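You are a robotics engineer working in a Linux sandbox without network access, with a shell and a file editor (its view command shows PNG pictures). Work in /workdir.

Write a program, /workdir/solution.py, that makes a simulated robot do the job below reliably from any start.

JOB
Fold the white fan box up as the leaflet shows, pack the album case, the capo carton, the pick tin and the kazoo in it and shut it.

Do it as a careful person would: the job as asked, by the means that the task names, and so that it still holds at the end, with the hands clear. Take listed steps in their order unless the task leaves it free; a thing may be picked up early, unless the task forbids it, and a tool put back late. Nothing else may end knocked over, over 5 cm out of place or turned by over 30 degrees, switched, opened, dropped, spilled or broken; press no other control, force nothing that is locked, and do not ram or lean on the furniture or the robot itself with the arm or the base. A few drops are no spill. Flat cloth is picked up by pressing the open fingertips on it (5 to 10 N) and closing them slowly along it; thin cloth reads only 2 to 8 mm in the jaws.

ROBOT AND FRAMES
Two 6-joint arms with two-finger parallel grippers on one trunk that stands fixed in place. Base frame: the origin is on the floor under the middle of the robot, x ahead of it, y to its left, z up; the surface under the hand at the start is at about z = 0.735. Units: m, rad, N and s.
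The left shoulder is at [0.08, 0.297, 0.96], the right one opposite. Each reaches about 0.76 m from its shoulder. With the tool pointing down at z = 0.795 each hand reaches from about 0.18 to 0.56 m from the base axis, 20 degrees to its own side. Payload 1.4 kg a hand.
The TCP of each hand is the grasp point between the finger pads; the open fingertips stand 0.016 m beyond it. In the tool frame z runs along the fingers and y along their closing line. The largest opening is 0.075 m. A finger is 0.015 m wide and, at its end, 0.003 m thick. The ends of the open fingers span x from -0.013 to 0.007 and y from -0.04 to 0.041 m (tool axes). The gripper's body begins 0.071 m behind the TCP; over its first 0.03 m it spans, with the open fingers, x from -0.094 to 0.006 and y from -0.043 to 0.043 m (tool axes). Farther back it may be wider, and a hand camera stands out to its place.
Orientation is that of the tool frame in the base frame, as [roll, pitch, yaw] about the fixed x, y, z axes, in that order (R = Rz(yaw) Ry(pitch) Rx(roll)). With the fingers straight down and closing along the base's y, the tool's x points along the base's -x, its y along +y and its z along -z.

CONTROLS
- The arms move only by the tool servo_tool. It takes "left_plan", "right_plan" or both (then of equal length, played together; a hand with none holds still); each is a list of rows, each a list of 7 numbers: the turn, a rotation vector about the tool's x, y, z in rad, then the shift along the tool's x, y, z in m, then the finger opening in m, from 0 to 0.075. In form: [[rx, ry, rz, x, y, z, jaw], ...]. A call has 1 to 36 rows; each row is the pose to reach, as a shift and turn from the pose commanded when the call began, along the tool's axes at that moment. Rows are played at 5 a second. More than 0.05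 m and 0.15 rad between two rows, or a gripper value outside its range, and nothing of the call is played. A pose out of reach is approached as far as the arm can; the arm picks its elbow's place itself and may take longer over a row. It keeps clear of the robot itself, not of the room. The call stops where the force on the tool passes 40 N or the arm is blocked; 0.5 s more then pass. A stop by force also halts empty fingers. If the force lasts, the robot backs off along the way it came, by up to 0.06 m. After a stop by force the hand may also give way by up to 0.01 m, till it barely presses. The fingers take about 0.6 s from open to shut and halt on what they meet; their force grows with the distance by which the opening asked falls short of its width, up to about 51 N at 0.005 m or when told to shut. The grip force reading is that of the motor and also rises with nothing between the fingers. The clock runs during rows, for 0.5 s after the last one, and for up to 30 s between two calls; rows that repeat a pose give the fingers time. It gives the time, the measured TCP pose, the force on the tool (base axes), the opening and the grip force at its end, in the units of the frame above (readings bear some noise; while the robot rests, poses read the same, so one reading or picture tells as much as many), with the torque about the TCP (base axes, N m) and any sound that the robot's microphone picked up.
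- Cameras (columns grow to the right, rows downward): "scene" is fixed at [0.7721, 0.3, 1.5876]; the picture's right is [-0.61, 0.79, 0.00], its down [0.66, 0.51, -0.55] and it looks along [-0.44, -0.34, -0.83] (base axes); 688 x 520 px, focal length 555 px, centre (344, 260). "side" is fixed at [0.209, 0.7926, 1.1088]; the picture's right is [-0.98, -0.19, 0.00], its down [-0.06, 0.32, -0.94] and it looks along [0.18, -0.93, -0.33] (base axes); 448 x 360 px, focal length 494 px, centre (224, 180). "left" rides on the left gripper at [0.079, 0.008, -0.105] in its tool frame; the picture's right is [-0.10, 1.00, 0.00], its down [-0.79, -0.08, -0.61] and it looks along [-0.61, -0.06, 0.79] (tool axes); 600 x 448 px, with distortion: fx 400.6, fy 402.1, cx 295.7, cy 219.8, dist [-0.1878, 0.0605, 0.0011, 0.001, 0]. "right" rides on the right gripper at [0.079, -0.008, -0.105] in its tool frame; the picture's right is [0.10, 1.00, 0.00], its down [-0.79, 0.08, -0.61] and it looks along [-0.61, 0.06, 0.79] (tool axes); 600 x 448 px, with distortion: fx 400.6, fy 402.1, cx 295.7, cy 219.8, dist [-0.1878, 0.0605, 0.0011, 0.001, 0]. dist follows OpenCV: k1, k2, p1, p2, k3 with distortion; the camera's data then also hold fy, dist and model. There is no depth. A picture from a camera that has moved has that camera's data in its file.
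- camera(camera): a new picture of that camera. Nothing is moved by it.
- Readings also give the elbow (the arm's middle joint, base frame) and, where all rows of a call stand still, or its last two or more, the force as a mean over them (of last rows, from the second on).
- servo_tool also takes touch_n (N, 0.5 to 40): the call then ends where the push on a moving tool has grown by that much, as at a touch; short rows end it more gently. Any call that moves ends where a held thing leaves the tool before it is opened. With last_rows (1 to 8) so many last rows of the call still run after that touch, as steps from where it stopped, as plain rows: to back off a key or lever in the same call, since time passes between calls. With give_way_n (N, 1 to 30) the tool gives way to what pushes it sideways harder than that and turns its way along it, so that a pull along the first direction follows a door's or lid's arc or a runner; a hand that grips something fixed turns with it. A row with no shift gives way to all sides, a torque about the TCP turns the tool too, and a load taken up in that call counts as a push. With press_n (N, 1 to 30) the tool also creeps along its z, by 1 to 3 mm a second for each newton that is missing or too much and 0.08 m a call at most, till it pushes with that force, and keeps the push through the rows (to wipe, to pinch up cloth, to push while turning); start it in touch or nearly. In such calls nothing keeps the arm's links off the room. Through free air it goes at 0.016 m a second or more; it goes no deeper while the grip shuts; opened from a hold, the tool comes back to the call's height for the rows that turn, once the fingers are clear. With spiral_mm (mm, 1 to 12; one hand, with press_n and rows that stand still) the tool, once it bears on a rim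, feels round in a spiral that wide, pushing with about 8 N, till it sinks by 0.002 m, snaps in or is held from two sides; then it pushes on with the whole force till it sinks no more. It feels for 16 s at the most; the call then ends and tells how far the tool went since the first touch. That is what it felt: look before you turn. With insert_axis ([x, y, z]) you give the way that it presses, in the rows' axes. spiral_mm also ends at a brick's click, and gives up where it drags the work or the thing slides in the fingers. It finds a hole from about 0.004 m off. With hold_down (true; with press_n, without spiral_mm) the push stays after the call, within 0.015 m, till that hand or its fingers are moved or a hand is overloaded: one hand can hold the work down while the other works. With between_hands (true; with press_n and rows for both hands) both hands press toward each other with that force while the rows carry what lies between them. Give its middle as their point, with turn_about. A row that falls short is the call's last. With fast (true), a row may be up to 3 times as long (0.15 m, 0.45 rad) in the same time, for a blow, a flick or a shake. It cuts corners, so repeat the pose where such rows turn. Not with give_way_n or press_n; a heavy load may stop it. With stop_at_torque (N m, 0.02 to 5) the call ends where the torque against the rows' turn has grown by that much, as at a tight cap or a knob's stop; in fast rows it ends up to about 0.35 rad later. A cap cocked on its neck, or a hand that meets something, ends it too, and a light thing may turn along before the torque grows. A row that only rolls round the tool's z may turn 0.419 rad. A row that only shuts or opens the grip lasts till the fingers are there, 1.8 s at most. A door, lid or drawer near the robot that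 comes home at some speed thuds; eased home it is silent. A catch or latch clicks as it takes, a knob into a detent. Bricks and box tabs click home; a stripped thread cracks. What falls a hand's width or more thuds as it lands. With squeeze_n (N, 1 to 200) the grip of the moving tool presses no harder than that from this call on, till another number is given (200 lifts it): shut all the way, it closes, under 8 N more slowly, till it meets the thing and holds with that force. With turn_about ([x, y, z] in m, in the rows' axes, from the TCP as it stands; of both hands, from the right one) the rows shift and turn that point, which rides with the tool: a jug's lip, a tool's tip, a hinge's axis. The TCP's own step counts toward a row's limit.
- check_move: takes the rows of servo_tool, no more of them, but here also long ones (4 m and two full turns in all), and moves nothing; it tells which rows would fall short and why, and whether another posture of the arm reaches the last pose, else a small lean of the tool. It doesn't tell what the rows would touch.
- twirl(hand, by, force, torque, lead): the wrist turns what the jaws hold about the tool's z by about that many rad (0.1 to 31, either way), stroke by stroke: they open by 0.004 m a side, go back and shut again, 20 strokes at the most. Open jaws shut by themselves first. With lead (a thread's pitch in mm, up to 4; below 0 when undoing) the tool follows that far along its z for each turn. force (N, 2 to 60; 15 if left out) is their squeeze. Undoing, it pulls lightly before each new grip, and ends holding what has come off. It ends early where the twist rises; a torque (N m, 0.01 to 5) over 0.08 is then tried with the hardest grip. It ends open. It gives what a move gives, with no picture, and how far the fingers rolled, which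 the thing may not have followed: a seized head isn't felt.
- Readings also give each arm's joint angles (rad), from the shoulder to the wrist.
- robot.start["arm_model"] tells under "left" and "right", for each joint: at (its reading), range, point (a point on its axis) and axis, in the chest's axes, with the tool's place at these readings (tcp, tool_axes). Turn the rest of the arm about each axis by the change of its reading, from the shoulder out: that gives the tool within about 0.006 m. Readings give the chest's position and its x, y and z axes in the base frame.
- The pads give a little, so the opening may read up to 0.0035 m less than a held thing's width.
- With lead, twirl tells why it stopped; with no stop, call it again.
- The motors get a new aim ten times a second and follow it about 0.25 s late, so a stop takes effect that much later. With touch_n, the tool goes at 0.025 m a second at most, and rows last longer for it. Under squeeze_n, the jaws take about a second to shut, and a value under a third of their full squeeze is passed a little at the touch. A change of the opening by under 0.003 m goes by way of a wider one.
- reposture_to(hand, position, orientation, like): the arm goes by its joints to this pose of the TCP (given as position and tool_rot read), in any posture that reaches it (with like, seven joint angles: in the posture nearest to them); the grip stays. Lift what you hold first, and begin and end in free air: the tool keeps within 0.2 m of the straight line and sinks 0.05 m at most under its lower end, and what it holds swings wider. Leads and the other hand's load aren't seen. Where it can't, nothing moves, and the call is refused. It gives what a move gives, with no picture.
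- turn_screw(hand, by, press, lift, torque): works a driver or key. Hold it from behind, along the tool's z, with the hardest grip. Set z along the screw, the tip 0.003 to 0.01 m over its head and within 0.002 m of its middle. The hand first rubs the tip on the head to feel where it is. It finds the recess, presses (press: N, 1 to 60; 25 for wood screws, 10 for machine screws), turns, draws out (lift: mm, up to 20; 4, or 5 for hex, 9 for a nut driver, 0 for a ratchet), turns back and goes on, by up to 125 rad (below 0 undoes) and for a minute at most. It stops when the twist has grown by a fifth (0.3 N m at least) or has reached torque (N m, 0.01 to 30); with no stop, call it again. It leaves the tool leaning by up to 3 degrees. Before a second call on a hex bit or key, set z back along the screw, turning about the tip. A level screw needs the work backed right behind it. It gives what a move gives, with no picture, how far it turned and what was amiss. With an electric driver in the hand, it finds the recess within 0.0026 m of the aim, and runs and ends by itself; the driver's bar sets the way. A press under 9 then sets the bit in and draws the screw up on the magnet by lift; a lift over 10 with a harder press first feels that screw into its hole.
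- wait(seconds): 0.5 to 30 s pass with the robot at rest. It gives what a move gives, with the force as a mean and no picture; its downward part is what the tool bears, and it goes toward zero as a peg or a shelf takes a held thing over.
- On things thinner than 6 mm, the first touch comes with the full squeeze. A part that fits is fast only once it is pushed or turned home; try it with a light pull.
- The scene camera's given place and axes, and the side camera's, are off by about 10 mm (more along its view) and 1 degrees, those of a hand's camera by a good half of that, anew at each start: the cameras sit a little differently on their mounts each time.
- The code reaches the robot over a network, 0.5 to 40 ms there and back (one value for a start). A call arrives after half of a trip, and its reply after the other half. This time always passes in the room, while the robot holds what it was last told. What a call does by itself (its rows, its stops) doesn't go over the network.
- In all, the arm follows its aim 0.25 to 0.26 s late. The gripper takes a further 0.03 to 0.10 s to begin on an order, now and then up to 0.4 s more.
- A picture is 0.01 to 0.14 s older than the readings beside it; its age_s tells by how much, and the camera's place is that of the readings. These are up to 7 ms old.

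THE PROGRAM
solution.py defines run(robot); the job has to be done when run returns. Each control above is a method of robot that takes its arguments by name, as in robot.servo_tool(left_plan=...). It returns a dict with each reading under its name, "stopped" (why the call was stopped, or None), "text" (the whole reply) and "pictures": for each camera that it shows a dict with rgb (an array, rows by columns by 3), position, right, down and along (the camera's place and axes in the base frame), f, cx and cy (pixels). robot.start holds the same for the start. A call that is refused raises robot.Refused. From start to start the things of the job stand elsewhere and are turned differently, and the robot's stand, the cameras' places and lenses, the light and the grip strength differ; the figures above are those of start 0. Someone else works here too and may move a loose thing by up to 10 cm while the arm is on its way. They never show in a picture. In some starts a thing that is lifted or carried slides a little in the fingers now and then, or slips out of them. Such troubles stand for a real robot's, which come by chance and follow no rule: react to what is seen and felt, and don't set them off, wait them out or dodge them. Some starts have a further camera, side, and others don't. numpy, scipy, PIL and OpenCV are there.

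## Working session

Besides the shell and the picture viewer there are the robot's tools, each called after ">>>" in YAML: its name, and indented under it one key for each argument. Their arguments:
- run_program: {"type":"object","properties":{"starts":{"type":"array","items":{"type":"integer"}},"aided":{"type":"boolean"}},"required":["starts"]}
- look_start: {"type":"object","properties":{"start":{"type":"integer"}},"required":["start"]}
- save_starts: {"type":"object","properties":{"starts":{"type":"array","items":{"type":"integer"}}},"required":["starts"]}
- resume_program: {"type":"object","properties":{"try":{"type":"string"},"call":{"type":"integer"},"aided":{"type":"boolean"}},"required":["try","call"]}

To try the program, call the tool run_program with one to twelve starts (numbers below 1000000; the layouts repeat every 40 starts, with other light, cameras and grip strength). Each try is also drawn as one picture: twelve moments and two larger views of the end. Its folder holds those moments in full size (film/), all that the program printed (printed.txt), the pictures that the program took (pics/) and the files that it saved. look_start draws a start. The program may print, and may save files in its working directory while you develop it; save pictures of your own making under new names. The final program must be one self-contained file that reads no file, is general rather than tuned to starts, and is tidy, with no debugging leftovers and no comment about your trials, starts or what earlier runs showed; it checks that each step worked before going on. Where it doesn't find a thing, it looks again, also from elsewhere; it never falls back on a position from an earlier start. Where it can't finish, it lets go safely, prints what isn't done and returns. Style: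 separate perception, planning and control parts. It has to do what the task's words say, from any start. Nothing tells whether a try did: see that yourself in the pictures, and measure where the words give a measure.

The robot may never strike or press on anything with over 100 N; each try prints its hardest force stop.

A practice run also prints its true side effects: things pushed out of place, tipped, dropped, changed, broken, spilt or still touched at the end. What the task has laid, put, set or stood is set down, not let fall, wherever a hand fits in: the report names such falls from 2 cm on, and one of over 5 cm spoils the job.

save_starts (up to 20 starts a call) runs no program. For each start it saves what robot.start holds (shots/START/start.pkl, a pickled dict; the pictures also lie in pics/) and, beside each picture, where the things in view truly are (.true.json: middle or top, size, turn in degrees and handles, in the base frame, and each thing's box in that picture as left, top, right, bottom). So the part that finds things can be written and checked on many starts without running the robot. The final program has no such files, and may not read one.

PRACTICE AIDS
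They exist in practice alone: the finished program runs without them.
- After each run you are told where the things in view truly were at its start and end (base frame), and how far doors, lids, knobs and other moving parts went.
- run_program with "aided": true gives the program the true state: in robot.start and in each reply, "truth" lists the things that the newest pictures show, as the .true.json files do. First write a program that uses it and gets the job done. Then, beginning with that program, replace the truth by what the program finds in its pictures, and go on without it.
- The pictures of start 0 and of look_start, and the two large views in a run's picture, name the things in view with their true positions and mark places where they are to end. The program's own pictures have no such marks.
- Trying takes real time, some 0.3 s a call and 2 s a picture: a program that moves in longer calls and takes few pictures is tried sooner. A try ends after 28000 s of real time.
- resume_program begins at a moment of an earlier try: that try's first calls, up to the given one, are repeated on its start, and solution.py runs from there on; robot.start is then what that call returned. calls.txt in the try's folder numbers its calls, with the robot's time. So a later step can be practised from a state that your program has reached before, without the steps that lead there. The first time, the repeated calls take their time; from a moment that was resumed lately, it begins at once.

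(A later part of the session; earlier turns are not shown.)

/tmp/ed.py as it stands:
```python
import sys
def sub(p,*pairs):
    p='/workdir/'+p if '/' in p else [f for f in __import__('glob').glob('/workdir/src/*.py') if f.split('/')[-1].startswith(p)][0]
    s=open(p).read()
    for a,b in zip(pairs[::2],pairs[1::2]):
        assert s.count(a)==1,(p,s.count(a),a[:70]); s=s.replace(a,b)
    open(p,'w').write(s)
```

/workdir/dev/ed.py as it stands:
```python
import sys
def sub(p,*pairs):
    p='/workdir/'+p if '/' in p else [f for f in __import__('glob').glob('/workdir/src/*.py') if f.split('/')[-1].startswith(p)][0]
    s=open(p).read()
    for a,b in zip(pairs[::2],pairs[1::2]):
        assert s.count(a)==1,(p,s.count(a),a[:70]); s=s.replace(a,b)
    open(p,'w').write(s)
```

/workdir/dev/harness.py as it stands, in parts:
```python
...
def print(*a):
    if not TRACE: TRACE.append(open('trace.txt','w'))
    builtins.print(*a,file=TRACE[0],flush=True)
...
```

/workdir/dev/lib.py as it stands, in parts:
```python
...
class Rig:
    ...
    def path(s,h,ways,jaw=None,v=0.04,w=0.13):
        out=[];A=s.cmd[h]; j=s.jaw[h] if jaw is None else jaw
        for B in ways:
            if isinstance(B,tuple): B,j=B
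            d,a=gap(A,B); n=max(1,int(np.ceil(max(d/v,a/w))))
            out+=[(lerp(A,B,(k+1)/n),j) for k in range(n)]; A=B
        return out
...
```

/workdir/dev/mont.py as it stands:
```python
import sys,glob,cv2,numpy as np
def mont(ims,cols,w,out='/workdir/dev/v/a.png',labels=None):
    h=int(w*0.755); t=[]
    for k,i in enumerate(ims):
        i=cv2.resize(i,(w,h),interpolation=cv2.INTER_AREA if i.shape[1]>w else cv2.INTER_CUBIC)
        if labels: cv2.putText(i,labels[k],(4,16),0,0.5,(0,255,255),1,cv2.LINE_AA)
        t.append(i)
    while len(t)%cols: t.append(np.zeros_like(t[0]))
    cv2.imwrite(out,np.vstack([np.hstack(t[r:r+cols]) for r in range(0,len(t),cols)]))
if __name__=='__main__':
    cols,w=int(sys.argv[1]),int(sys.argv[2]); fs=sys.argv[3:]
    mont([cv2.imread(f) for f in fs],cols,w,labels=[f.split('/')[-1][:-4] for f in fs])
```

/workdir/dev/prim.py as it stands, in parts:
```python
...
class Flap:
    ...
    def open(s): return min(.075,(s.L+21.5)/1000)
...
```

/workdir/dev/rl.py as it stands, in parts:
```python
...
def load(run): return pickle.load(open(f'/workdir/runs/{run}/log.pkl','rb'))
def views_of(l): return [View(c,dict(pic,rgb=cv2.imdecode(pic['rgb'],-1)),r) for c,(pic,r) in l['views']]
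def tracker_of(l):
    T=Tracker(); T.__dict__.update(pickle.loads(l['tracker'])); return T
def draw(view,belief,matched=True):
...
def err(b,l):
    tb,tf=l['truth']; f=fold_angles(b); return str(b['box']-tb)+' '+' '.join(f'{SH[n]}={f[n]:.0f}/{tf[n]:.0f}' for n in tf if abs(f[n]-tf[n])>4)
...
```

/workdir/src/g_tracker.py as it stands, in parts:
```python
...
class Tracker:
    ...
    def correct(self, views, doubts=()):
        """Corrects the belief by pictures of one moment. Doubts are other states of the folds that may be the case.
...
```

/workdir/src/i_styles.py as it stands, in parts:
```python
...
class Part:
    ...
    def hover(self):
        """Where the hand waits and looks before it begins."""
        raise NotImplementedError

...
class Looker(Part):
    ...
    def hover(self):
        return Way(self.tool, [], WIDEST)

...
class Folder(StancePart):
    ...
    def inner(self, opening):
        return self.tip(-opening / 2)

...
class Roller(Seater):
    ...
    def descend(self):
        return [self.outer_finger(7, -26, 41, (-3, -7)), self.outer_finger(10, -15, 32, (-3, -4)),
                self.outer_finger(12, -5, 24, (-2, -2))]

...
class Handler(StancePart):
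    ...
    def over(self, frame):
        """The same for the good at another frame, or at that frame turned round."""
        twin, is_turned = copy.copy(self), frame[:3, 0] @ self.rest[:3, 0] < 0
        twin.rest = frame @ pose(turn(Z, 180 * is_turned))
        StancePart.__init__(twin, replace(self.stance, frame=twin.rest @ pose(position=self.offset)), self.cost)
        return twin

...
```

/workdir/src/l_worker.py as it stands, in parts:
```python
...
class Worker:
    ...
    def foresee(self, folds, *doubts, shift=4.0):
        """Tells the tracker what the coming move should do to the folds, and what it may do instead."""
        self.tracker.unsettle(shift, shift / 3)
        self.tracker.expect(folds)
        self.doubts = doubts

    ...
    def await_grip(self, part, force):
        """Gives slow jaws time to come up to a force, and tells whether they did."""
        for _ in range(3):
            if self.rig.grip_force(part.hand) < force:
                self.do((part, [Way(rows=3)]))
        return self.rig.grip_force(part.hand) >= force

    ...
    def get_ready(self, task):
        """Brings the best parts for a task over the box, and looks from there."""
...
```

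```bash
cd /workdir && PYTHONPATH=dev:$PYTHONPATH python - <<'E'
from ed import sub
sub('i_','''    def close_in(self):
        return [self.way(self.stand, 10, 0, self.inner(WIDEST), stride=20),
                self.way(self.stand, 2, 0, self.inner(WIDEST), (0, -self.PRESS)),
                self.way(self.stand, 2, 2, self.inner(2 - self.stand), (0, -self.PRESS), jaw=25, rows=7)]
''','''    def descend(self):
        return [self.way(self.stand, 8, 0, self.inner(WIDEST), stride=20)]

    def close_in(self, x):
        """Stands the inner finger on the card and brings the outer one up to the panel."""
        wide = self.inner(WIDEST)
        return [self.way(x, 8, 0, wide, rows=2), self.way(x, 2, 0, wide, (0, -2), rows=2),
                self.way(x, 2, 0, wide, (0, -self.PRESS)),
                self.way(x, 2, 2, self.inner(2 - self.stand), (0, -self.PRESS), jaw=25, rows=7)]

    def step_off(self, x):
        return [self.way(x, 8, 0, self.inner(WIDEST), jaw=WIDEST, pushes=[], rows=7, gliding=True)]
''',"148, 158, 164)","148, 157, 162)","return [self.hover(), self.close_in()[1], *self.fold_over","return [self.hover(), self.close_in(self.stand)[2], *self.fold_over")
sub('m_','''    def overfold(self, task, name):
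        folder, = self.get_ready(task)
        angle = self.angle(name)
        self.foresee({name: (91, 6)}, {name: (angle, 3)}, {name: (112, 8)})
        self.do((folder, folder.close_in()), squeeze=9)
        if self.await_grip(folder, 6) and self.rig.width(folder.hand) > 35:
''','''    def span_panel(self, folder):
        """Closes in on a standing panel from far enough off its crease to fold it over. Tells whether that worked."""
        x = folder.stand
        self.do((folder, folder.descend()))
        for _ in range(3):
            self.do((folder, folder.close_in(x)), squeeze=9)
            if not self.await_grip(folder, 6):
                return False
            width = self.rig.width(folder.hand)
            if width > 41:
                return True
            self.do((folder, folder.step_off(x)), squeeze=FULL_SQUEEZE)
            x -= min(47 - width, 15)
        return False

    def overfold(self, task, name):
        folder, = self.get_ready(task)
        angle = self.angle(name)
        self.foresee({name: (91, 5)}, {name: (angle, 3)}, {name: (78, 4)}, {name: (112, 8)})
        if self.span_panel(folder):
''')
E
cat dev/rl.py; cat src/g_tracker.py | sed -n 1,130p
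```

```text
"""replay looks: rl.py run n [n...] ; draws truth-initialised fits (T=1) or own fits"""
import sys,pickle,os; sys.path[:0]=['/workdir/src','/workdir/dev']
from o_job import *
from mont import mont
from harness import SH
np.set_printoptions(precision=1,suppress=True,linewidth=200)
def load(run): return pickle.load(open(f'/workdir/runs/{run}/log.pkl','rb'))
def views_of(l): return [View(c,dict(pic,rgb=cv2.imdecode(pic['rgb'],-1)),r) for c,(pic,r) in l['views']]
def tracker_of(l):
    T=Tracker(); T.__dict__.update(pickle.loads(l['tracker'])); return T
def draw(view,belief,matched=True):
    free=free_pixels(belief,view); e=unmasked(box_edges(view,camera_pose(belief,view),box_frame(belief),fold_angles(belief)),view,free)
    im=cv2.resize(view.rgb[:,:,::-1],None,fx=2,fy=2); im[cv2.resize(free,None,fx=2,fy=2)<.5,0]=140
    if len(e):
        o,k=nearest_steps(*edge_profiles(view,e,8,free),1.0); m=k/(1+(o/np.maximum(1,np.hypot(.5,.35*np.linalg.norm(e.gains,axis=1))))**2)**2
        for p,k,w in zip(e.pixels,m,e.kinds): cv2.circle(im,tuple((p*2+.5).round().astype(int)),2,(0,200,0) if k>.4 else (0,0,255) if w else (255,0,255),-1)
        if view.camera not in HANDS:
            c=(e.pixels.mean(0)*2).astype(int); x,y=np.clip(c-[400,300],0,[im.shape[1]-800,im.shape[0]-600]); im=im[y:y+600,x:x+800]
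    return im
def err(b,l):
    tb,tf=l['truth']; f=fold_angles(b); return str(b['box']-tb)+' '+' '.join(f'{SH[n]}={f[n]:.0f}/{tf[n]:.0f}' for n in tf if abs(f[n]-tf[n])>4)
if __name__=='__main__':
    L=load(sys.argv[1]); ims=[]
    for n in sys.argv[2:]:
        l=[x for x in L['looks'] if x['n']==int(n)][0]; T=tracker_of(l); vs=views_of(l)
        if os.environ.get('T'):
            for k,a in l['truth'][1].items(): T.belief.reset(k,a,1.5 if abs(a)>3 else .3)
            for v in vs:
                T.note_posture(v); b,odds,share=T.fit_box(T.belief,v); print(n,v.camera,'odds %.1f share %.2f'%(odds,share),err(b,l)); ims.append(draw(v,b))
        else:
            ok=T.correct(vs,l['doubts']); print(n,ok,err(T.belief,l)); ims+=[draw(v,T.belief) for v in vs]
    mont(ims,2 if len(ims)<5 else 3,800 if len(ims)<5 else 640)
from g_goods import *
# ======================================================================================================================
# Perception: keeping track of the box
# ======================================================================================================================

GOOD_FIT, SURE_FIT = 0.5, 0.62


class Tracker:
    """Holds what is believed about the box, the arms and the cameras, and corrects it by pictures."""

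    def __init__(self):
        self.belief = first_belief()
        self.random = np.random.default_rng(0)
        self.last_joints = {hand: np.zeros(6) for hand in HANDS}
        self.locked = ()

    @property
    def box(self):
        return box_frame(self.belief)

    @property
    def folds(self):
        return fold_angles(self.belief)

    def expect(self, folds):
        """Takes note of angles and their spreads, by name, that folds should have now."""
        self.belief = self.belief.assuming(folds)

    def lock(self, folds):
        """Takes note of folds that can't change any more."""
        self.expect({name: (angle, 0.3) for name, angle in folds.items()})
        self.locked = tuple(folds)

    def unsettle(self, shift=3.0, turn_by=1.0, folds=1.0):
        """Takes note that the box was touched."""
        self.belief.loosen("box", [shift, shift, turn_by])
        for name, angle in self.folds.items():
            if abs(angle) > 5 and name not in self.locked:
                self.belief.loosen(name, folds)

    def note_posture(self, view):
        if view.camera in HANDS:
            joints = view.joints[view.camera]
            kept = np.exp(-(length(joints - self.last_joints[view.camera]) / 0.7) ** 2)
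            self.belief.fade(view.camera + " slack", min(kept, 0.95), SLACK)
            self.last_joints[view.camera] = joints

    def fit_box(self, prior, view):
        """The belief after one picture, the log odds that the picture supports it, and the share of matched edges."""
        free = free_pixels(prior, view)

        def model(belief):
            edges = unmasked(box_edges(view, camera_pose(belief, view), box_frame(belief), fold_angles(belief)), view, free)
            return edges, box_slopes(belief, view, edges)

        belief, edges, matched = fit_edges(view, prior, prior, model, free, self.random)
        odds = 2 * edges.weights @ (matched - 0.42 * edges.chances)
        surprise = length(np.linalg.solve(prior.root(), belief.mean - prior.mean)) ** 2 / 2
        return belief, odds - surprise, edges.weights @ matched / (edges.weights @ edges.chances + 2)

    def best_fit(self, prior, views, states):
        """The belief after pictures, for the state of the folds that they support most; None if they support none.

        The first state is the likeliest.
        """
        results = []
        for number, state in enumerate(states):
            belief, supports = prior.assuming(state), []
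            for view in views:
                fitted, odds, share = self.fit_box(belief, view)
                if share > GOOD_FIT and odds > 0:
                    belief, supports = fitted, supports + [odds]
            if supports:
                results.append((belief, sum(supports) - 2.0 * (number > 0)))
        if len(results) < 2:
            return results[0][0] if results else None
        beliefs, totals = zip(*results)
        return beliefs[np.argmax(totals + 0.7 * sum(colour_odds(beliefs, view) for view in views))]

    def correct(self, views, doubts=()):
        """Corrects the belief by pictures of one moment. Doubts are other states of the folds that may be the case.

        Returns whether a picture showed the box near where it was expected.
        """
        for view in views:
            self.note_posture(view)
        prior = self.belief
        expected = {name: (prior[name][0], prior.spread(name)[0]) for doubt in doubts for name in doubt}
        states = [{**expected, **doubt} for doubt in ({}, *doubts)]
        fitted = self.best_fit(prior, views, states)
        if fitted is None:
            return False
        if doubts:
            # With the box in its place, the states are compared on equal terms.
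            placed = fitted.copy()
            placed.covariance += 0.03 * prior.covariance
            fitted = self.best_fit(placed, views, states) or fitted
        self.belief = fitted
        return True

    def search(self, view, middle, spans, doubts=()):
        """Looks for the box within spans in x, y and yaw around a place, with its folds as expected or as doubted."""
        finds = []
        for state in ({}, *doubts):
            prior = self.belief.assuming(state)
            place, contrast = search_box(prior, view, middle, spans)
            prior.reset("box", place, [12, 12, 3])
            fitted, odds, share = self.fit_box(prior, view)
            if contrast > 0.2 and share > SURE_FIT and odds > 6:
                finds.append((odds, fitted["box"]))
        if finds:
            self.belief.reset("box", max(finds, key=lambda find: find[0])[1], [8, 8, 2])
        return bool(finds) and self.correct([view], doubts)

    def gauge(self, view):
        """Corrects the belief by a hand's picture, allowing for an arm that stands much farther off than most do."""
        self.fit_fingers(view)
        wide, joints = self.belief.copy(), self.belief.parts[view.camera + " joints"]
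        wide.covariance[joints, joints] *= 4
        if self.fit_box(wide, view)[1] > self.fit_box(self.belief, view)[1] + 6:
            self.belief = wide
        return self.correct([view])

    def fit_fingers(self, view):
        """Corrects the mount of a hand's camera by the outlines of the open fingers."""
        belief, edges, matched = fit_edges(view, self.belief, self.belief, lambda state: finger_edges(state, view),
                                           None, self.random)
        if edges.weights @ matched > GOOD_FIT * edges.weights @ edges.chances:
            self.belief = belief
```

```bash
cd /workdir && cat > dev/t_doubt.py <<'E'
import sys; sys.path[:0]=['/workdir/dev']
from rl import *
L=load(sys.argv[1]); l=[x for x in L['looks'] if x['n']==int(sys.argv[2])][0]; T=tracker_of(l); vs=views_of(l)
ok=T.correct(vs,(*l['doubts'],eval(sys.argv[3]))); print(ok,err(T.belief,l))
mont([draw(v,T.belief) for v in vs],2,800)
E
python dev/t_doubt.py 102_start35 277 "{'near wing':(78,4)}"; sed -n 1,200p runs/102_start21/trace.txt | cut -c1-200 | tail -48
```

```text
True [-0.4  5.   1.4] WT=82/76 IW=98/103
 [3] sc box [321 -57  -3] e[-20.   -6.1   0.8] 
 [5] r box [336 -53  -4] e[-4.5 -2.4  0.4] 
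far wall @25 t44
   Lifter-r(f1 l0)
 [34] r box [345 -49  -4] e[3.3 1.8 0.2] FS=5/6
 [44] r box [346 -50  -4] e[3.6 0.7 0.1] FS=10/11
 [48] r box [341 -49  -4] e[3.7 1.8 0.2] FS=22/22
 [52] r box [339 -49  -4] e[3.7 1.1 0.2] FS=30/30
 [56] r box [340 -49  -4] e[3.6 1.3 0.2] FS=57/58
   Bender-r(f1 l0)
 [64] r box [339 -49  -4] e[ 4.4 -0.8 -0.6] FS=77/77
near wall @64 t164
  carry to [ 395. -170.    0.]
   Lifter-r(f1 l0)
 [79] r box [ 388 -162   -1] e[3.1 1.9 0.1] NS=14/13
 [83] r box [ 387 -162   -1] e[3.3 1.8 0.1] NS=28/27
 [87] r box [ 388 -162   -1] e[2.8 1.3 0.2] NS=36/36
   Bender-r(f1 l0)
 [93] r box [ 389 -161   -1] e[3.3 1.8 0.6] NS=75/75
near back ear @93 t274
  carry to [ 395. -320.   20.]
 [99] r box [ 392 -319   21] e[-0.9 -2.8  0.8] 
   Sweeper-r(y-93 24 12) Presser-l(y-1 5 -20)
 [110] r+l box [ 397 -318   21] e[ 0.7 -2.1 -0.3] NS=68/67 nbe=90/90
far back ear @110 t309
   Sweeper-r(y-90 0 -12) Presser-l(y-1 5 -20)
 [120] r+l box [ 396 -319   20] e[ 1.3 -2.8 -0.7] fbe=87/87
far front ear @120 t331
   Sweeper-r(y-0 12 0) Presser-l(y-2 5 -35)
 [132] r+l box [ 392 -323   19] e[ 0.3 -3.  -0.2] ffe=83/84
near front ear @132 t360
  carry to [470. -45. -20.]
 [139] r LOST box [477 -51  19] e[22.1 54.5 30.8] 
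 [141] sc+r box [ 460 -108  -12] e[ 5.4 -2.5 -0. ] 
   Sweeper-l(y-135 23 -23) Presser-r(y1 5 20)
 [152] l+r box [ 460 -106  -12] e[ 5.1 -0.9 -0.8] nfe=74/67
front wall @152 t411
   Scooper-l(f-1 l10) WallHolder-r(f-1 l33)
 [165] l+r box [ 450 -109  -13] e[ 5.3  1.  -0.7] NS=67/74
   Scooper-l(f-1 l18) WallHolder-r(f-1 l33)
 [182] l+r box [ 446 -113  -14] e[ 5.  1. -0.] nfe=76/67
impatient
end @ 191
```

```bash
cd /workdir && python dev/lc.py 102_start21 100 166 | cut -c1-230 | sed 's/R tip\[-[0-9]*\. *-[0-9]*\. *2[45][0-9]\.\][^|]*|/|/'; grep -n "inner wall" -A14 runs/102_start35/trace.txt | cut -c1-170
```

```text
100 fold_ear:121 t287  L tip[137. 711. 249.] aim[138. 708. 249.] F[-0. -0.  0.] w74.9 g0 R tip[-128. -118.   81.] aim[-125. -118.   82.] F[-1.  2.  1.] w2.0 g0 | [ 393. -316.   20.] e [-1. -3.  1.]  
101 fold_ear:121 t291  L tip[ 41. 176.  91.] aim[ 43. 177.  96.] F[-1.  2.  0.] w2.0 g0 R tip[-127. -119.   82.] aim[-125. -118.   82.] F[-0.  0.  1.] w2.0 g0 | [ 393. -316.   20.] e [-1. -3.  1.]  
104 fold_ear:126 t293  L tip[ 41. 183.   2.] aim[ 43. 177.   3.] F[ 0.  1. 16.] w1.7 g0 R tip[-131. -116.   64.] aim[-128. -116.   66.] F[ 1. -1.  0.] w2.0 g0 | [ 393. -316.   20.] e [-0. -3. -0.]  
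105 fold_ear:127 t298  R tip[-68. -52.  39.] aim[-70. -45.  40.] F[ 1. -2. -0.] w2.0 g0 | [ 396. -316.   21.] e [-3. -3. -1.] NS=72 nbe=152 
106 fold_ear:128 t305  | [ 396. -316.   21.] e [-3. -3. -1.]  
107 fold_ear:129 t307  L tip[ 40. 183.   2.] aim[ 43. 177.   3.] F[ 0.  2. 16.] w1.7 g0 R tip[-60. -96. 101.] aim[-59. -95. 101.] F[ 1. -0. -1.] w2.0 g0 | [ 396. -316.   21.] e [-3. -3. -1.] NS=67 nbe=90 
108 fold_ear:132 t309  L tip[ 44. 177.  97.] aim[ 43. 177.  96.] F[ 2. -3. -0.] w2.0 g0 | [ 396. -316.   21.] e [-3. -3. -1.]  
111 fold_ear:121 t314  L tip[ 43. 177.  97.] aim[ 42. 177.  96.] F[-0. -1. -1.] w2.0 g0 R tip[ 130. -115.   79.] aim[ 130. -116.   81.] F[-3.  1. -1.] w2.0 g0 | [ 396. -316.   21.] e [ 1. -2. -0.]  
114 fold_ear:126 t316  L tip[ 42. 184.   2.] aim[ 43. 177.   3.] F[ 1.  2. 18.] w1.7 g0 R tip[ 132. -114.   63.] aim[ 132. -115.   65.] F[-0.  0.  2.] w2.0 g0 | [ 396. -316.   21.] e [ 1. -2. -0.]  
115 fold_ear:127 t320  R tip[ 71. -51.  40.] aim[ 72. -43.  40.] F[-3.  1.  2.] w2.0 g0 | [ 395. -316.   21.] e [ 2. -2. -0.] fbe=147 
116 fold_ear:128 t327  | [ 395. -316.   21.] e [ 2. -2. -0.]  
117 fold_ear:129 t329  R tip[  60. -100.  100.] aim[  60. -100.  101.] F[-0. -1. -1.] w2.0 g0 | [ 395. -316.   21.] e [ 2. -2. -0.] FS=74 fbe=87 
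118 fold_ear:132 t331  L tip[ 47. 177.  96.] aim[ 43. 177.  96.] F[ 1.  1. -1.] w2.0 g0 R tip[  60. -101.  100.] aim[  60. -100.  101.] F[ 0.  1. -2.] w2.0 g0 | [ 395. -316.   21.] e [ 2. -2. -0.]  
121 fold_ear:121 t334  L tip[ 41. 179.  95.] aim[ 43. 177.  97.] F[ 1. -1. -0.] w2.0 g0 R tip[ 64. -99. 101.] aim[ 63. -99. 101.] F[ 0.  0. -0.] w2.0 g0 | [ 395. -316.   21.] e [ 1. -3. -1.]  
122 fold_ear:121 t338  R tip[131. 114.  77.] aim[132. 116.  80.] F[-0. -1. -0.] w2.0 g0 | [ 395. -316.   21.] e [ 1. -3. -1.]  
125 fold_ear:126 t340  L tip[ 37. 187.   2.] aim[ 43. 177.   4.] F[-2.  7. 19.] w1.3 g0 R tip[133. 113.  58.] aim[135. 114.  62.] F[ 0.  0. -1.] w2.0 g0 | [ 395. -316.   21.] e [ 1. -3. -1.]  
126 fold_ear:127 t344  R tip[69. 54. 44.] aim[68. 50. 43.] F[-2.  2.  0.] w2.0 g0 | [ 395. -317.   21.] e [ 1. -2. -1.] FS=80 ffe=141 
127 fold_ear:128 t351  | [ 395. -317.   21.] e [ 1. -2. -1.]  
128 fold_ear:129 t353  R tip[ 62. 100. 103.] aim[ 62.  99. 103.] F[-1. -2. -0.] w2.0 g0 | [ 395. -317.   21.] e [ 1. -2. -1.] FS=78 ffe=84 
129 fold_ear:131 t358  R tip[131.  49.  75.] aim[132.  50.  76.] F[-0.  1. -1.] w2.0 g0 | [ 391. -319.   19.] e [5. 0. 1.]  
130 fold_ear:132 t360  L tip[ 46. 178.  98.] aim[ 43. 177.  97.] F[ 0.  0. -1.] w2.0 g0 | [ 392. -320.   19.] e [4. 1. 1.]  
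133 fold_ear:120 t370  L tip[114. 715. 248.] aim[114. 714. 249.] F[ 1. -1.  0.] w2.0 g0 R tip[135.  54.  77.] aim[135.  54.  75.] F[ 1. -0. -1.] w2.0 g0 | [ 392. -320.   19.] e [ 0. -3. -0.]  
134 fold_ear:120 t373  R tip[ -2. -40.  95.] aim[  0. -39.  95.] F[ 1. -1. -0.] w2.0 g0 | [ 392. -320.   19.] e [ 0. -3. -0.]  
136 fold_ear:120 t375  R tip[ -6. -38.   2.] aim[  0. -39.   2.] F[-0. -1. 14.] w2.0 g0 | [ 392. -320.   19.] e [ 0. -3. -0.]  
137 fold_ear:120 t381  R tip[162. 192.   2.] aim[163. 199.   2.] F[-3. -4. 11.] w2.0 g0 | [ 455. -106.  -12.] e [ -63. -217.   31.]  
138 fold_ear:120 t383  L tip[-55. 484. 248.] aim[-54. 484. 249.] F[ 2. -0.  0.] w2.0 g0 R tip[ -1. -42.  95.] aim[  0. -39.  95.] F[-1. -0. -2.] w2.0 g0 | [ 455. -105.  -12.] e [22. 54. 31.]  
142 fold_ear:121 t387  L tip[-291.  447.  248.] aim[-290.  447.  249.] F[ 1.  1. -0.] w2.0 g0 R tip[   0. -147.   95.] aim[   3. -147.   96.] F[ 2.  2. -0.] w2.0 g0 | [ 455. -105.  -12.] e [ 5. -2. -0.]  
143 fold_ear:121 t394  L tip[-118.  121.   82.] aim[-116.  120.   84.] F[-0. -0.  0.] w2.0 g0 | [ 455. -105.  -12.] e [ 5. -2. -0.]  
146 fold_ear:126 t396  L tip[-127.  119.   60.] aim[-124.  118.   62.] F[-0.  1.  1.] w2.0 g0 R tip[  -5. -153.    1.] aim[   3. -147.    3.] F[-0. -1. 16.] w1.7 g0 | [ 455. -105.  -12.] e [ 4. -2.  0.]  
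147 fold_ear:127 t400  L tip[-64.  82.  42.] aim[-69.  53.  47.] F[-1.  8.  2.] w2.0 g1 R tip[  -4. -153.    1.] aim[   3. -147.    3.] F[-0. -1. 15.] w1.7 g0 | [ 455. -106.  -12.] e [ 4. -1.  0.] NS=75 nfe=114 BW=3 
148 fold_ear:128 t408  | [ 455. -106.  -11.] e [ 4. -1. -1.]  
149 fold_ear:129 t409  L tip[-65.  99. 104.] aim[-66.  97. 106.] F[ 0. -1. -2.] w2.0 g0 | [ 455. -105.  -11.] e [ 4. -2. -1.] NS=68 nfe=67 BW=-0 
150 fold_ear:132 t411  R tip[   2. -150.   95.] aim[   3. -147.   96.] F[ 1. -0. -1.] w2.0 g0 | [ 455. -105.  -11.] e [ 4. -2. -1.]  
153 raise_front_wall:146 t416  L tip[-66.  96. 105.] aim[-68.  95. 105.] F[ 0. -1. -1.] w2.0 g0 R tip[-113.  -36.   91.] aim[-112.  -35.   92.] F[1. 0. 0.] w45.2 g0 | [ 455. -105.  -11.] e [ 5. -1. -1.]  
154 raise_front_wall:146 t421  L tip[ 17. 209.  73.] aim[ 19. 209.  77.] F[-3. -0.  0.] w2.0 g0 | [ 455. -105.  -11.] e [ 5. -1. -1.]  
157 hold_near_wall:141 t424  L tip[ 21. 206.  78.] aim[ 23. 206.  82.] F[-3. -1.  0.] w2.0 g0 R tip[-99. -35.  21.] aim[-99. -35.  20.] F[-2. -1.  2.] w2.0 g54 | [ 454. -103.  -11.] e [ 5. -2. -0.]  
158 raise_front_wall:151 t426  R tip[-87. -36.  70.] aim[-86. -35.  72.] F[-1. -1. -1.] w2.0 g55 | [ 458. -102.  -11.] e [ 1. -3. -0.] NS=72 BW=-13 T=13 
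159 raise_front_wall:152 t427  L tip[ 18. 184.   8.] aim[ 19. 187.   7.] F[ 2.  2. -1.] w1.7 g0 R tip[-88. -38.  69.] aim[-86. -35.  72.] F[-1. -1.  0.] w2.0 g54 | [ 456. -104.  -12.] e [ 3. -1.  0.]  
160 raise_front_wall:153 t429  L tip[ 13. 165.  21.] aim[ 19. 184.  16.] F[ 0.  0. -0.] w2.0 g0 R tip[-111.  -45.   19.] aim[-98. -35.  21.] F[-7. -8. 27.] w2.0 g54 | [ 441. -113.  -12.] e [18.  8.  0.] NS=75 BW=0 T=0 
161 raise_front_wall:155 t436  L tip[12. 71. 88.] aim[16. 85. 84.] F[-2.  0. -0.] w2.0 g0 R tip[-97. -36.  19.] aim[-86. -27.  21.] F[-6. -5. 23.] w2.0 g54 | [ 442. -111.  -12.] e [ 4. -1. -1.]  
162 raise_front_wall:157 t438  L tip[ 18. 188.  79.] aim[ 19. 187.  82.] F[ 1. -0. -2.] w2.0 g0 R tip[-99. -37.  19.] aim[-87. -28.  21.] F[-5. -5. 24.] w2.0 g54 | [ 443. -111.  -12.] e [ 5. -0. -0.]  
163 raise_front_wall:158 t441  L tip[ 18. 188.  80.] aim[ 19. 187.  82.] F[-1. -1. -0.] w2.0 g0 R tip[-129.  -34.   88.] aim[-127.  -35.   87.] F[ 1. -0. -0.] w45.2 g0 | [ 445. -110.  -12.] e [ 3. -2. -0.]  
166 raise_front_wall:146 t443  L tip[ 16. 186.  80.] aim[ 16. 185.  82.] F[-0. -1. -0.] w2.0 g0 R tip[-114.  -35.   93.] aim[-112.  -35.   92.] F[-2. -1. -1.] w45.2 g0 | [ 445. -110.  -12.] e [ 5.  1. -1.]  
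44:inner wall @192 t484
45-   Roller-l(f-1 l26) WallHolder-r(f-1 l33)
46-  [203] ['roll_inner_wall:202'] stopped in row 19 (left hand): the held thing left the tool; the commanded pose is now the measured one
47-  [208] ['seat_tabs:218'] stopped in row 2 (left hand): the held thing left the tool; the commanded pose is now the measured one
48-  [209] ['seat_tabs:218'] heard: click, click
49- [213] l+r box [ 447 -124   -1] e[-3.1  9.2  0.5] FW=90/90 WT=75/81 IW=103/98 FS=88/89 ffe=88/90 NS=87/89 nfe=88/90
50-back wall @213 t522
51- [219] l+r box [ 448 -125   -1] e[-2.3  8.   0.5] WT=82/81 IW=98/98
52-   Tilter-l(f-1 l18) Presser-r(y31 14 33)
53- [227] sc+r box [ 447 -132    1] e[0.5 5.6 1.3] T=32/37 WT=82/76 IW=97/103
54-near wing @227 t558
55-  carry to [ 395. -145.   10.]
56- [230] r LOST box [ 447 -132    1] e[0.5 5.6 1.3] 
57- [237] sc+r box [ 397 -140   10] e[1.1 5.  0.5] nbe=87/84
58-   Lifter-r(f-1 l0)
```

```bash
cd /workdir && python dev/t_hist.py WT,IW,FW tilt_tray '10[12]*' 2>&1 | cut -c1-220 | head -40; cat dev/t_hist.py | head -20; python dev/lc.py 102_start35 208 227 | cut -c1-260
```

```text
101_start12 213tilt_t:FW=90,WT=81,IW=98
101_start19 225tilt_t:FW=90,WT=80,IW=99
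101_start26 250tilt_t:FW=90,WT=81,IW=98 258tilt_t:WT=78,IW=101
101_start27 187tilt_t:FW=90,WT=80,IW=99
101_start28 223tilt_t:FW=90,WT=80,IW=99 231tilt_t:WT=77,IW=102 511insist:WT=79,IW=100
101_start35 218tilt_t:FW=90,WT=81,IW=98
101_start38 217tilt_t:FW=90,WT=80,IW=99 381pack:WT=82,IW=97 445insist:WT=85,IW=94
101_start39 240tilt_t:FW=90,WT=82,IW=98
102_start12 223tilt_t:FW=90,WT=81,IW=98
102_start15 201tilt_t:FW=90,WT=80,IW=99
102_start16 264tilt_t:FW=90,WT=80,IW=99 499insist:WT=86,IW=94
102_start17 206tilt_t:FW=90,WT=80,IW=99
102_start18 218tilt_t:FW=90,WT=80,IW=99
102_start20 216tilt_t:FW=90,WT=81,IW=98
102_start26 197tilt_t:FW=90,WT=80,IW=99 424insist:WT=94,IW=85
102_start28 219tilt_t:FW=90,WT=81,IW=98
102_start35 218tilt_t:FW=90,WT=81,IW=98 226tilt_t:WT=76,IW=103 522insist:WT=79,IW=100 553insist:WT=82,IW=97
102_start38 227tilt_t:FW=90,WT=81,IW=98 476shut_l:WT=83,IW=96
102_start8 234tilt_t:FW=90,WT=80,IW=99
"""t_hist.py names runs... : history of true angles (changes >1.5) at looks"""
import sys,pickle,glob; sys.path[:0]=['/workdir/src','/workdir/dev']; sys.dont_write_bytecode=True
from o_job import *
from harness import SH
names=[n for n in SH if SH[n] in sys.argv[1].split(',')]; after=sys.argv[2]
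for a in sys.argv[3:]:
  for run in sorted(glob.glob(f'/workdir/runs/{a}')):
    try: L=pickle.load(open(run+'/log.pkl','rb'))
    except Exception: continue
    out=[]; last={}; on=False
    for c in L['calls']:
        at=''.join(c['at']).split(':')[0]; on|=at==after
        tf=c['truth'][1]
        if on and c['name']=='camera':
            ch=[f'{SH[n]}={tf[n]:.0f}' for n in names if n in tf and abs(tf[n]-last.get(n,0))>1.4 and tf[n]>50]
            last.update({n:tf[n] for n in names if n in tf and abs(tf[n]-last.get(n,0))>1.4})
            if ch: out.append(f"{c['n']}{at[:6]}:"+','.join(ch))
    if out: print(run[14:],' '.join(out))
208 seat_tabs:218 t516  L tip[-11.  67.   9.] aim[-5. 78. 11.] F[-1.  1.  1.] w13.3 g6 R tip[-91. -35.  22.] aim[-93. -34.  21.] F[-0. -0. -0.] w14.4 g0 | [ 450. -137.   -1.] e [-5. 16.  2.] FW=90 IW=103 stopped in row 2 (left hand): the held thing left the to
209 seat_tabs:218 t518  L tip[-10.  76.   4.] aim[-5. 78. 11.] F[-0. -1.  3.] w14.0 g0 R tip[-92. -34.  22.] aim[-93. -34.  21.] F[1. 0. 0.] w14.4 g0 | [ 450. -132.   -1.] e [-5. 11.  2.] WT=81 IW=98 
210 roll_inner_wall:209 t520  L tip[-6. 78. 91.] aim[-5. 78. 93.] F[ 1. -1. -1.] w30.1 g0 | [ 450. -133.   -1.] e [-5. 12.  2.]  
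211 roll_inner_wall:210 t522  R tip[-94. -33.  92.] aim[-93. -35.  95.] F[ 1. -1. -0.] w45.4 g0 | [ 450. -133.   -1.] e [-5. 12.  2.]  
214 tilt_tray:253 t524  L tip[-11.  81.  89.] aim[-9. 81. 91.] F[ 1.  0. -1.] w30.1 g0 R tip[-95. -33.  92.] aim[-95. -35.  94.] F[ 1.  1. -0.] w45.4 g0 | [ 450. -133.   -1.] e [-3.  9.  0.]  
215 tilt_tray:253 t527  R tip[  -3. -108.   98.] aim[  -2. -107.   99.] F[-2. -0.  0.] w2.9 g0 | [ 450. -133.   -1.] e [-3.  9.  0.]  
216 tilt_tray:253 t528  L tip[-12.  81.  88.] aim[-9. 81. 91.] F[0. 1. 1.] w30.1 g0 | [ 450. -133.   -1.] e [-3.  9.  0.]  
217 tilt_tray:253 t531  L tip[-36. 110.  92.] aim[-34. 109.  95.] F[ 2. -1. -1.] w2.2 g0 | [ 450. -133.   -1.] e [-3.  9.  0.]  
220 tilt_tray:255 t533  L tip[-37. 111.  92.] aim[-36. 110.  95.] F[ 2. -0. -0.] w2.2 g0 R tip[ -10. -109.    5.] aim[  -2. -107.    6.] F[-1. -2. 18.] w2.3 g0 | [ 450. -133.   -1.] e [-2.  8.  0.]  
221 tilt_tray:263 t537  L tip[-37.  84.  30.] aim[-34.  87.  30.] F[-0.  5.  2.] w2.0 g0 | [ 450. -133.   -1.] e [-2.  8.  0.]  
222 tilt_tray:265 t542  L tip[-37. -97. 165.] aim[-34. -96. 166.] F[-1.  2.  6.] w1.8 g0 R tip[  -9. -113.    5.] aim[  -2. -107.    6.] F[-2. -3. 19.] w2.3 g0 | [ 447. -138.    0.] e [ 1. 13. -0.] fbe=89 nfe=91 nbe=89 WT=76 IW=104 T=84 
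223 tilt_tray:270 t553  L tip[-37. -98. 165.] aim[-34. -96. 166.] F[-1.  2.  7.] w1.8 g0 | [ 448. -138.    0.] e [-0. 13. -0.]  
224 tilt_tray:271 t556  L tip[-33.  43. 173.] aim[-34.  44. 174.] F[ 0. -0.  0.] w2.2 g0 | [ 447. -138.    0.] e [ 1. 13. -0.] fbe=85 nbe=84 T=37 
225 tilt_tray:272 t558  R tip[  -4. -189.   78.] aim[  -2. -187.   79.] F[-1.  1. -2.] w2.9 g0 | [ 447. -138.    0.] e [ 1. 13. -0.]  
```

```bash
cd /workdir && for r in 101_start26 101_start28 102_start35 102_start26 102_start38; do echo $r; grep -n "heard" runs/$r/trace.txt | cut -c1-120; done; python - <<'E'
import pickle,sys
sys.path[:0]=['/workdir/src','/workdir/dev']
L=pickle.load(open('/workdir/runs/102_start35/log.pkl','rb'))
th=L['looks'][-1]['th']
for k,v in th.items():
    if 'box' in k and ('wall top' in k or 'inner' in k or k=='white fan box' or 'lid' in k or 'tab' in k): print(k,{a:b for a,b in v.items() if a not in('box','name')})
print(list(th))
for r in ('102_start35','101_start28','101_start26','102_start28','102_start8','102_start17','102_start20'):
    L=pickle.load(open(f'/workdir/runs/{r}/log.pkl','rb')); last=0; out=[]
    for c in L['calls']:
        w=c['truth'][1].get('wall top',0)
        if w>70 and abs(w-last)>0.45: out.append(f"{c['n']}{''.join(c['at'])[:8]}:{w:.1f}"); last=w
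    print(r,' '.join(out[-9:]))
E
```

```text
101_start26
59:  [240] ['seat_tabs:212'] heard: click, click
101_start28
53:  [214] ['seat_tabs:212'] heard: click, click
102_start35
48:  [209] ['seat_tabs:218'] heard: click, click
102_start26
44:  [187] ['seat_tabs:218'] heard: click, click
102_start38
50:  [217] ['seat_tabs:218'] heard: click, click
white fan box {'centre': [0.384, -0.047, 0.736], 'size': [0.183, 0.163, 0.003], 'yaw': -169.0, 'tilt': 0, 'foot_top_z': [0.735, 0.738]}
white fan box right lid wing {'centre': [0.32, -0.198, 0.855], 'handles': [[0.313, -0.19, 0.873]], 'moves': 'turns', 'axis': [-0.08, 0.42, -0.9], 'pivot': [0.328, -0.213, 0.843], 'now': 73.6, 'shut_open': [90.0, 0.0]}
white fan box wall top {'centre': [0.369, 0.03, 0.79], 'moves': 'turns', 'axis': [0.98, 0.19, 0.0], 'pivot': [0.369, 0.033, 0.789], 'now': 82.2, 'shut_open': [90.0, 0.0]}
white fan box lid {'centre': [0.414, -0.196, 0.843], 'moves': 'turns', 'axis': [-0.98, -0.19, 0.0], 'pivot': [0.407, -0.164, 0.774], 'now': 20.0, 'shut_open': [90.0, 0.0]}
white fan box inner wall {'centre': [0.37, 0.026, 0.764], 'handles': [[0.37, 0.026, 0.746]], 'moves': 'turns', 'axis': [0.98, 0.19, 0.0], 'pivot': [0.37, 0.027, 0.79], 'now': 96.9, 'shut_open': [90.0, 0.0]}
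white fan box lid flap {'centre': [0.416, -0.211, 0.925], 'handles': [[0.414, -0.199, 0.934]], 'moves': 'turns', 'axis': [-0.98, -0.19, 0.0], 'pivot': [0.42, -0.228, 0.912], 'now': 79.0, 'shut_open': [90.0, 0.0]}
white fan box left lid wing {'centre': [0.495, -0.163, 0.855], 'handles': [[0.492, -0.154, 0.873]], 'moves': 'turns', 'axis': [0.08, -0.42, 0.9], 'pivot': [0.499, -0.18, 0.843], 'now': 92.9, 'shut_open': [90.0, 0.0]}
['white fan box', 'album case', 'white fan box inside', 'capo carton', 'pick tin', 'kazoo', 'white fan box right side', 'goods board', 'white fan box right back ear', 'white fan box right front ear', 'white fan box right lid wing', 'white fan box back wall', 'white fan box front wall', 'white fan box wall top', 'white fan box lid', 'white fan box inner wall', 'white fan box lid flap', 'white fan box left lid wing', 'white fan box left back ear', 'white fan box left side', 'teal band t-shirt', 'white fan box left front ear']
102_start35 208seat_tab:75.8 209seat_tab:81.1 222tilt_tra:75.5 325lift:36:76.0 475set_down:76.5 510shut_lid:77.4 511shut_lid:79.1 541shut_lid:80.6 542shut_lid:82.1
101_start28 211roll_inn:85.6 212seat_tab:73.9 213seat_tab:78.1 214seat_tab:80.4 229tilt_tra:77.0 379lift_fla:77.5 500shut_lid:78.8 529shut_lid:80.5 530shut_lid:82.8
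101_start26 233roll_inn:72.2 234roll_inn:71.3 235roll_inn:73.1 236roll_inn:74.6 237roll_inn:95.3 239seat_tab:75.5 240seat_tab:80.8 254tilt_tra:78.1 424carry_go:78.6
102_start28 201roll_inn:84.3 202roll_inn:85.5 203seat_tab:73.6 206seat_tab:72.0 207seat_tab:76.5 208seat_tab:78.2 209seat_tab:80.2 210seat_tab:80.7 430shut_lid:81.2
102_start8 214roll_inn:72.2 216roll_inn:83.9 217roll_inn:79.6 218roll_inn:84.3 220roll_inn:85.0 221roll_inn:87.3 222seat_tab:75.3 225seat_tab:80.4 400carry_go:80.9
102_start17 189roll_inn:79.9 190roll_inn:82.9 191roll_inn:95.9 192roll_inn:96.9 193roll_inn:96.0 194seat_tab:73.9 196seat_tab:77.5 197seat_tab:80.4 343lift_fur:80.9
102_start20 183crease_w:106.8 199roll_inn:70.8 200roll_inn:86.4 201roll_inn:87.6 202roll_inn:86.6 205roll_inn:87.9 206seat_tab:81.0 305overfold:81.5 424shut_lid:82.0
```

```bash
cd /workdir && python - <<'E'
import pickle,sys
sys.path[:0]=['/workdir/src','/workdir/dev']
L=pickle.load(open('/workdir/runs/102_start8/log.pkl','rb'))
th=L['looks'][-1]['th']
for k in ('white fan box inside','kazoo','album case'): print(k,th.get(k))
E
python dev/lc.py 102_start21 166 191 | cut -c1-250 | grep -v "^1[67][0-9] raise_front_wall:146"; python dev/t_hist.py NS raise_front_wall '10[12]*' | cut -c1-100
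```

```text
white fan box inside {'name': 'white fan box inside', 'top': [0.373, -0.186, 0.738], 'size': [0.156, 0.126], 'yaw': 177.0}
kazoo {'name': 'kazoo', 'centre': [0.43, -0.203, 0.75], 'size': [0.114, 0.024, 0.024], 'yaw': -93.0, 'tilt': 0, 'foot_top_z': [0.738, 0.762]}
album case {'name': 'album case', 'centre': [0.382, -0.222, 0.748], 'size': [0.08, 0.044, 0.02], 'yaw': -89.0, 'tilt': 0, 'foot_top_z': [0.738, 0.758]}
170 hold_near_wall:141 t448  L tip[ 20. 209.  77.] aim[ 22. 209.  78.] F[ 2.  0. -0.] w2.0 g0 R tip[-99. -35.  21.] aim[-99. -35.  20.] F[-1.  1. -1.] w2.0 g56 | [ 446. -109.  -12.] e [ 4.  0. -1.] NS=68 
171 raise_front_wall:151 t449  R tip[-87. -37.  70.] aim[-86. -35.  72.] F[ 1.  0. -1.] w2.0 g55 | [ 450. -110.  -13.] e [1. 1. 0.] NS=71 BW=-14 T=14 
172 raise_front_wall:152 t451  L tip[ 20. 183.   9.] aim[ 21. 188.   8.] F[-0.  1. -0.] w1.7 g0 R tip[-88. -39.  70.] aim[-86. -35.  72.] F[-1. -1. -1.] w2.0 g55 | [ 449. -112.  -13.] e [2. 3. 0.]  
173 raise_front_wall:153 t453  L tip[ 16. 165.  22.] aim[ 21. 184.  17.] F[ 1. -1. -0.] w2.0 g0 R tip[-109.  -44.   19.] aim[-98. -35.  21.] F[-8. -6. 29.] w2.0 g55 | [ 435. -117.  -14.] e [15.  8.  1.] NS=74 BW=0 T=0 
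174 raise_front_wall:155 t460  L tip[10. 71. 89.] aim[16. 86. 85.] F[-2.  1.  0.] w2.0 g0 R tip[-97. -36.  20.] aim[-87. -28.  21.] F[-6. -6. 24.] w2.0 g55 | [ 437. -116.  -14.] e [2. 2. 1.]  
175 raise_front_wall:157 t462  L tip[ 20. 188.  79.] aim[ 21. 188.  83.] F[-0. -1. -1.] w2.0 g0 R tip[-99. -37.  20.] aim[-89. -30.  21.] F[-6. -5. 24.] w2.0 g55 | [ 437. -115.  -14.] e [4. 2. 1.]  
176 raise_front_wall:158 t465  R tip[-127.  -34.   88.] aim[-128.  -35.   87.] F[ 0.  1. -2.] w45.2 g0 | [ 441. -114.  -14.] e [0. 1. 1.] NS=72 
180 raise_front_wall:146 t468  L tip[ 21. 211.  76.] aim[ 21. 210.  78.] F[-4. -1.  0.] w2.0 g0 | [ 441. -114.  -14.] e [ 5.  1. -0.]  
183 hold_near_wall:141 t471  L tip[ 22. 210.  77.] aim[ 22. 209.  79.] F[-2. -1.  0.] w2.0 g0 R tip[-99. -35.  20.] aim[-99. -35.  20.] F[ 0.  1. -1.] w2.0 g55 | [ 442. -111.  -14.] e [ 4. -2. -0.] NS=67 
184 raise_front_wall:151 t473  R tip[-87. -36.  70.] aim[-86. -35.  72.] F[-1. -0. -2.] w2.0 g55 | [ 447. -112.  -14.] e [-0. -1. -0.] NS=70 BW=-13 T=13 
185 raise_front_wall:152 t474  L tip[ 19. 183.   8.] aim[ 21. 188.   8.] F[ 1.  1. -1.] w2.0 g0 | [ 445. -113.  -14.] e [ 1. -0. -0.]  
186 raise_front_wall:153 t476  L tip[ 14. 165.  20.] aim[ 21. 184.  17.] F[ 2.  0. -2.] w2.0 g0 R tip[-110.  -45.   18.] aim[-98. -35.  20.] F[-7. -7. 28.] w2.0 g55 | [ 429. -121.  -15.] e [17.  8.  1.] NS=73 BW=0 T=0 
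187 raise_front_wall:155 t483  L tip[12. 70. 89.] aim[16. 86. 85.] F[-3.  0. -0.] w2.0 g0 R tip[-97. -36.  19.] aim[-87. -26.  20.] F[-6. -5. 24.] w2.0 g55 | [ 431. -120.  -15.] e [ 3. -0.  0.]  
188 raise_front_wall:157 t486  L tip[ 18. 189.  77.] aim[ 21. 188.  83.] F[ 0.  1. -1.] w2.0 g0 R tip[-99. -37.  19.] aim[-89. -28.  20.] F[-5. -6. 22.] w2.0 g55 | [ 431. -120.  -15.] e [5. 1. 0.]  
189 raise_front_wall:158 t488  L tip[ 19. 189.  81.] aim[ 21. 188.  83.] F[ 0. -1. -1.] w2.0 g0 R tip[-131.  -36.   86.] aim[-129.  -35.   87.] F[ 0. -1. -1.] w45.2 g0 | [ 433. -119.  -15.] e [ 3. -0.  0.]  
101_start12 139raise_:NS=75 156crease:NS=73 171crease:NS=77 196roll_i:NS=82 207roll_i:NS=89
101_start19 157raise_:NS=72 161raise_:NS=74 173raise_:NS=78 188crease:NS=81 196crease:NS=78 205roll_
101_start26 176raise_:NS=73 185raise_:NS=77 193crease:NS=79 201crease:NS=77 211roll_i:NS=79 219insis
101_start27 120raise_:NS=73 129raise_:NS=77 144crease:NS=80 151crease:NS=77 166roll_i:NS=83 181roll_
101_start28 154raise_:NS=76 178crease:NS=83 186crease:NS=77 203roll_i:NS=81 217roll_i:NS=89 241tilt_
101_start35 153raise_:NS=72 157raise_:NS=75 169raise_:NS=77 184crease:NS=79 191crease:NS=77 199roll_
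101_start38 138raise_:NS=74 147raise_:NS=78 162crease:NS=82 169crease:NS=78 176roll_i:NS=83 184insis
101_start39 150raise_:NS=77 174crease:NS=82 182crease:NS=78 191roll_i:NS=84 199insist:NS=78 217roll_
102_start12 133raise_:NS=74 137raise_:NS=69 149raise_:NS=76 172crease:NS=80 179crease:NS=76 194roll_
102_start15 139raise_:NS=73 148raise_:NS=77 181roll_i:NS=80 197roll_i:NS=89
102_start16 157raise_:NS=71 165insist:NS=76 217crease:NS=80 225crease:NS=76 242roll_i:NS=80 258roll_
102_start17 152raise_:NS=75 161raise_:NS=77 168crease:NS=82 176crease:NS=77 185roll_i:NS=81 200roll_
102_start18 162raise_:NS=77 178crease:NS=81 186crease:NS=77 195roll_i:NS=81 212roll_i:NS=89
102_start20 155raise_:NS=74 164raise_:NS=77 179crease:NS=78 187crease:NS=77 197roll_i:NS=79 210roll_
102_start21 155raise_:NS=68 164raise_:NS=74 177raise_:NS=72
102_start26 143raise_:NS=72 152raise_:NS=78 160crease:NS=76 178roll_i:NS=77 191roll_i:NS=89
102_start28 140raise_:NS=77 144raise_:NS=75 156raise_:NS=77 171crease:NS=82 179crease:NS=77 196roll_
102_start35 153raise_:NS=73 157raise_:NS=75 169raise_:NS=77 184crease:NS=79 191crease:NS=77 199roll_
102_start38 151raise_:NS=76 160raise_:NS=78 183crease:NS=82 191crease:NS=78 208roll_i:NS=84 221roll_
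102_start8 159raise_:NS=74 168raise_:NS=76 191crease:NS=80 198crease:NS=76 213roll_i:NS=80 228roll_i
```

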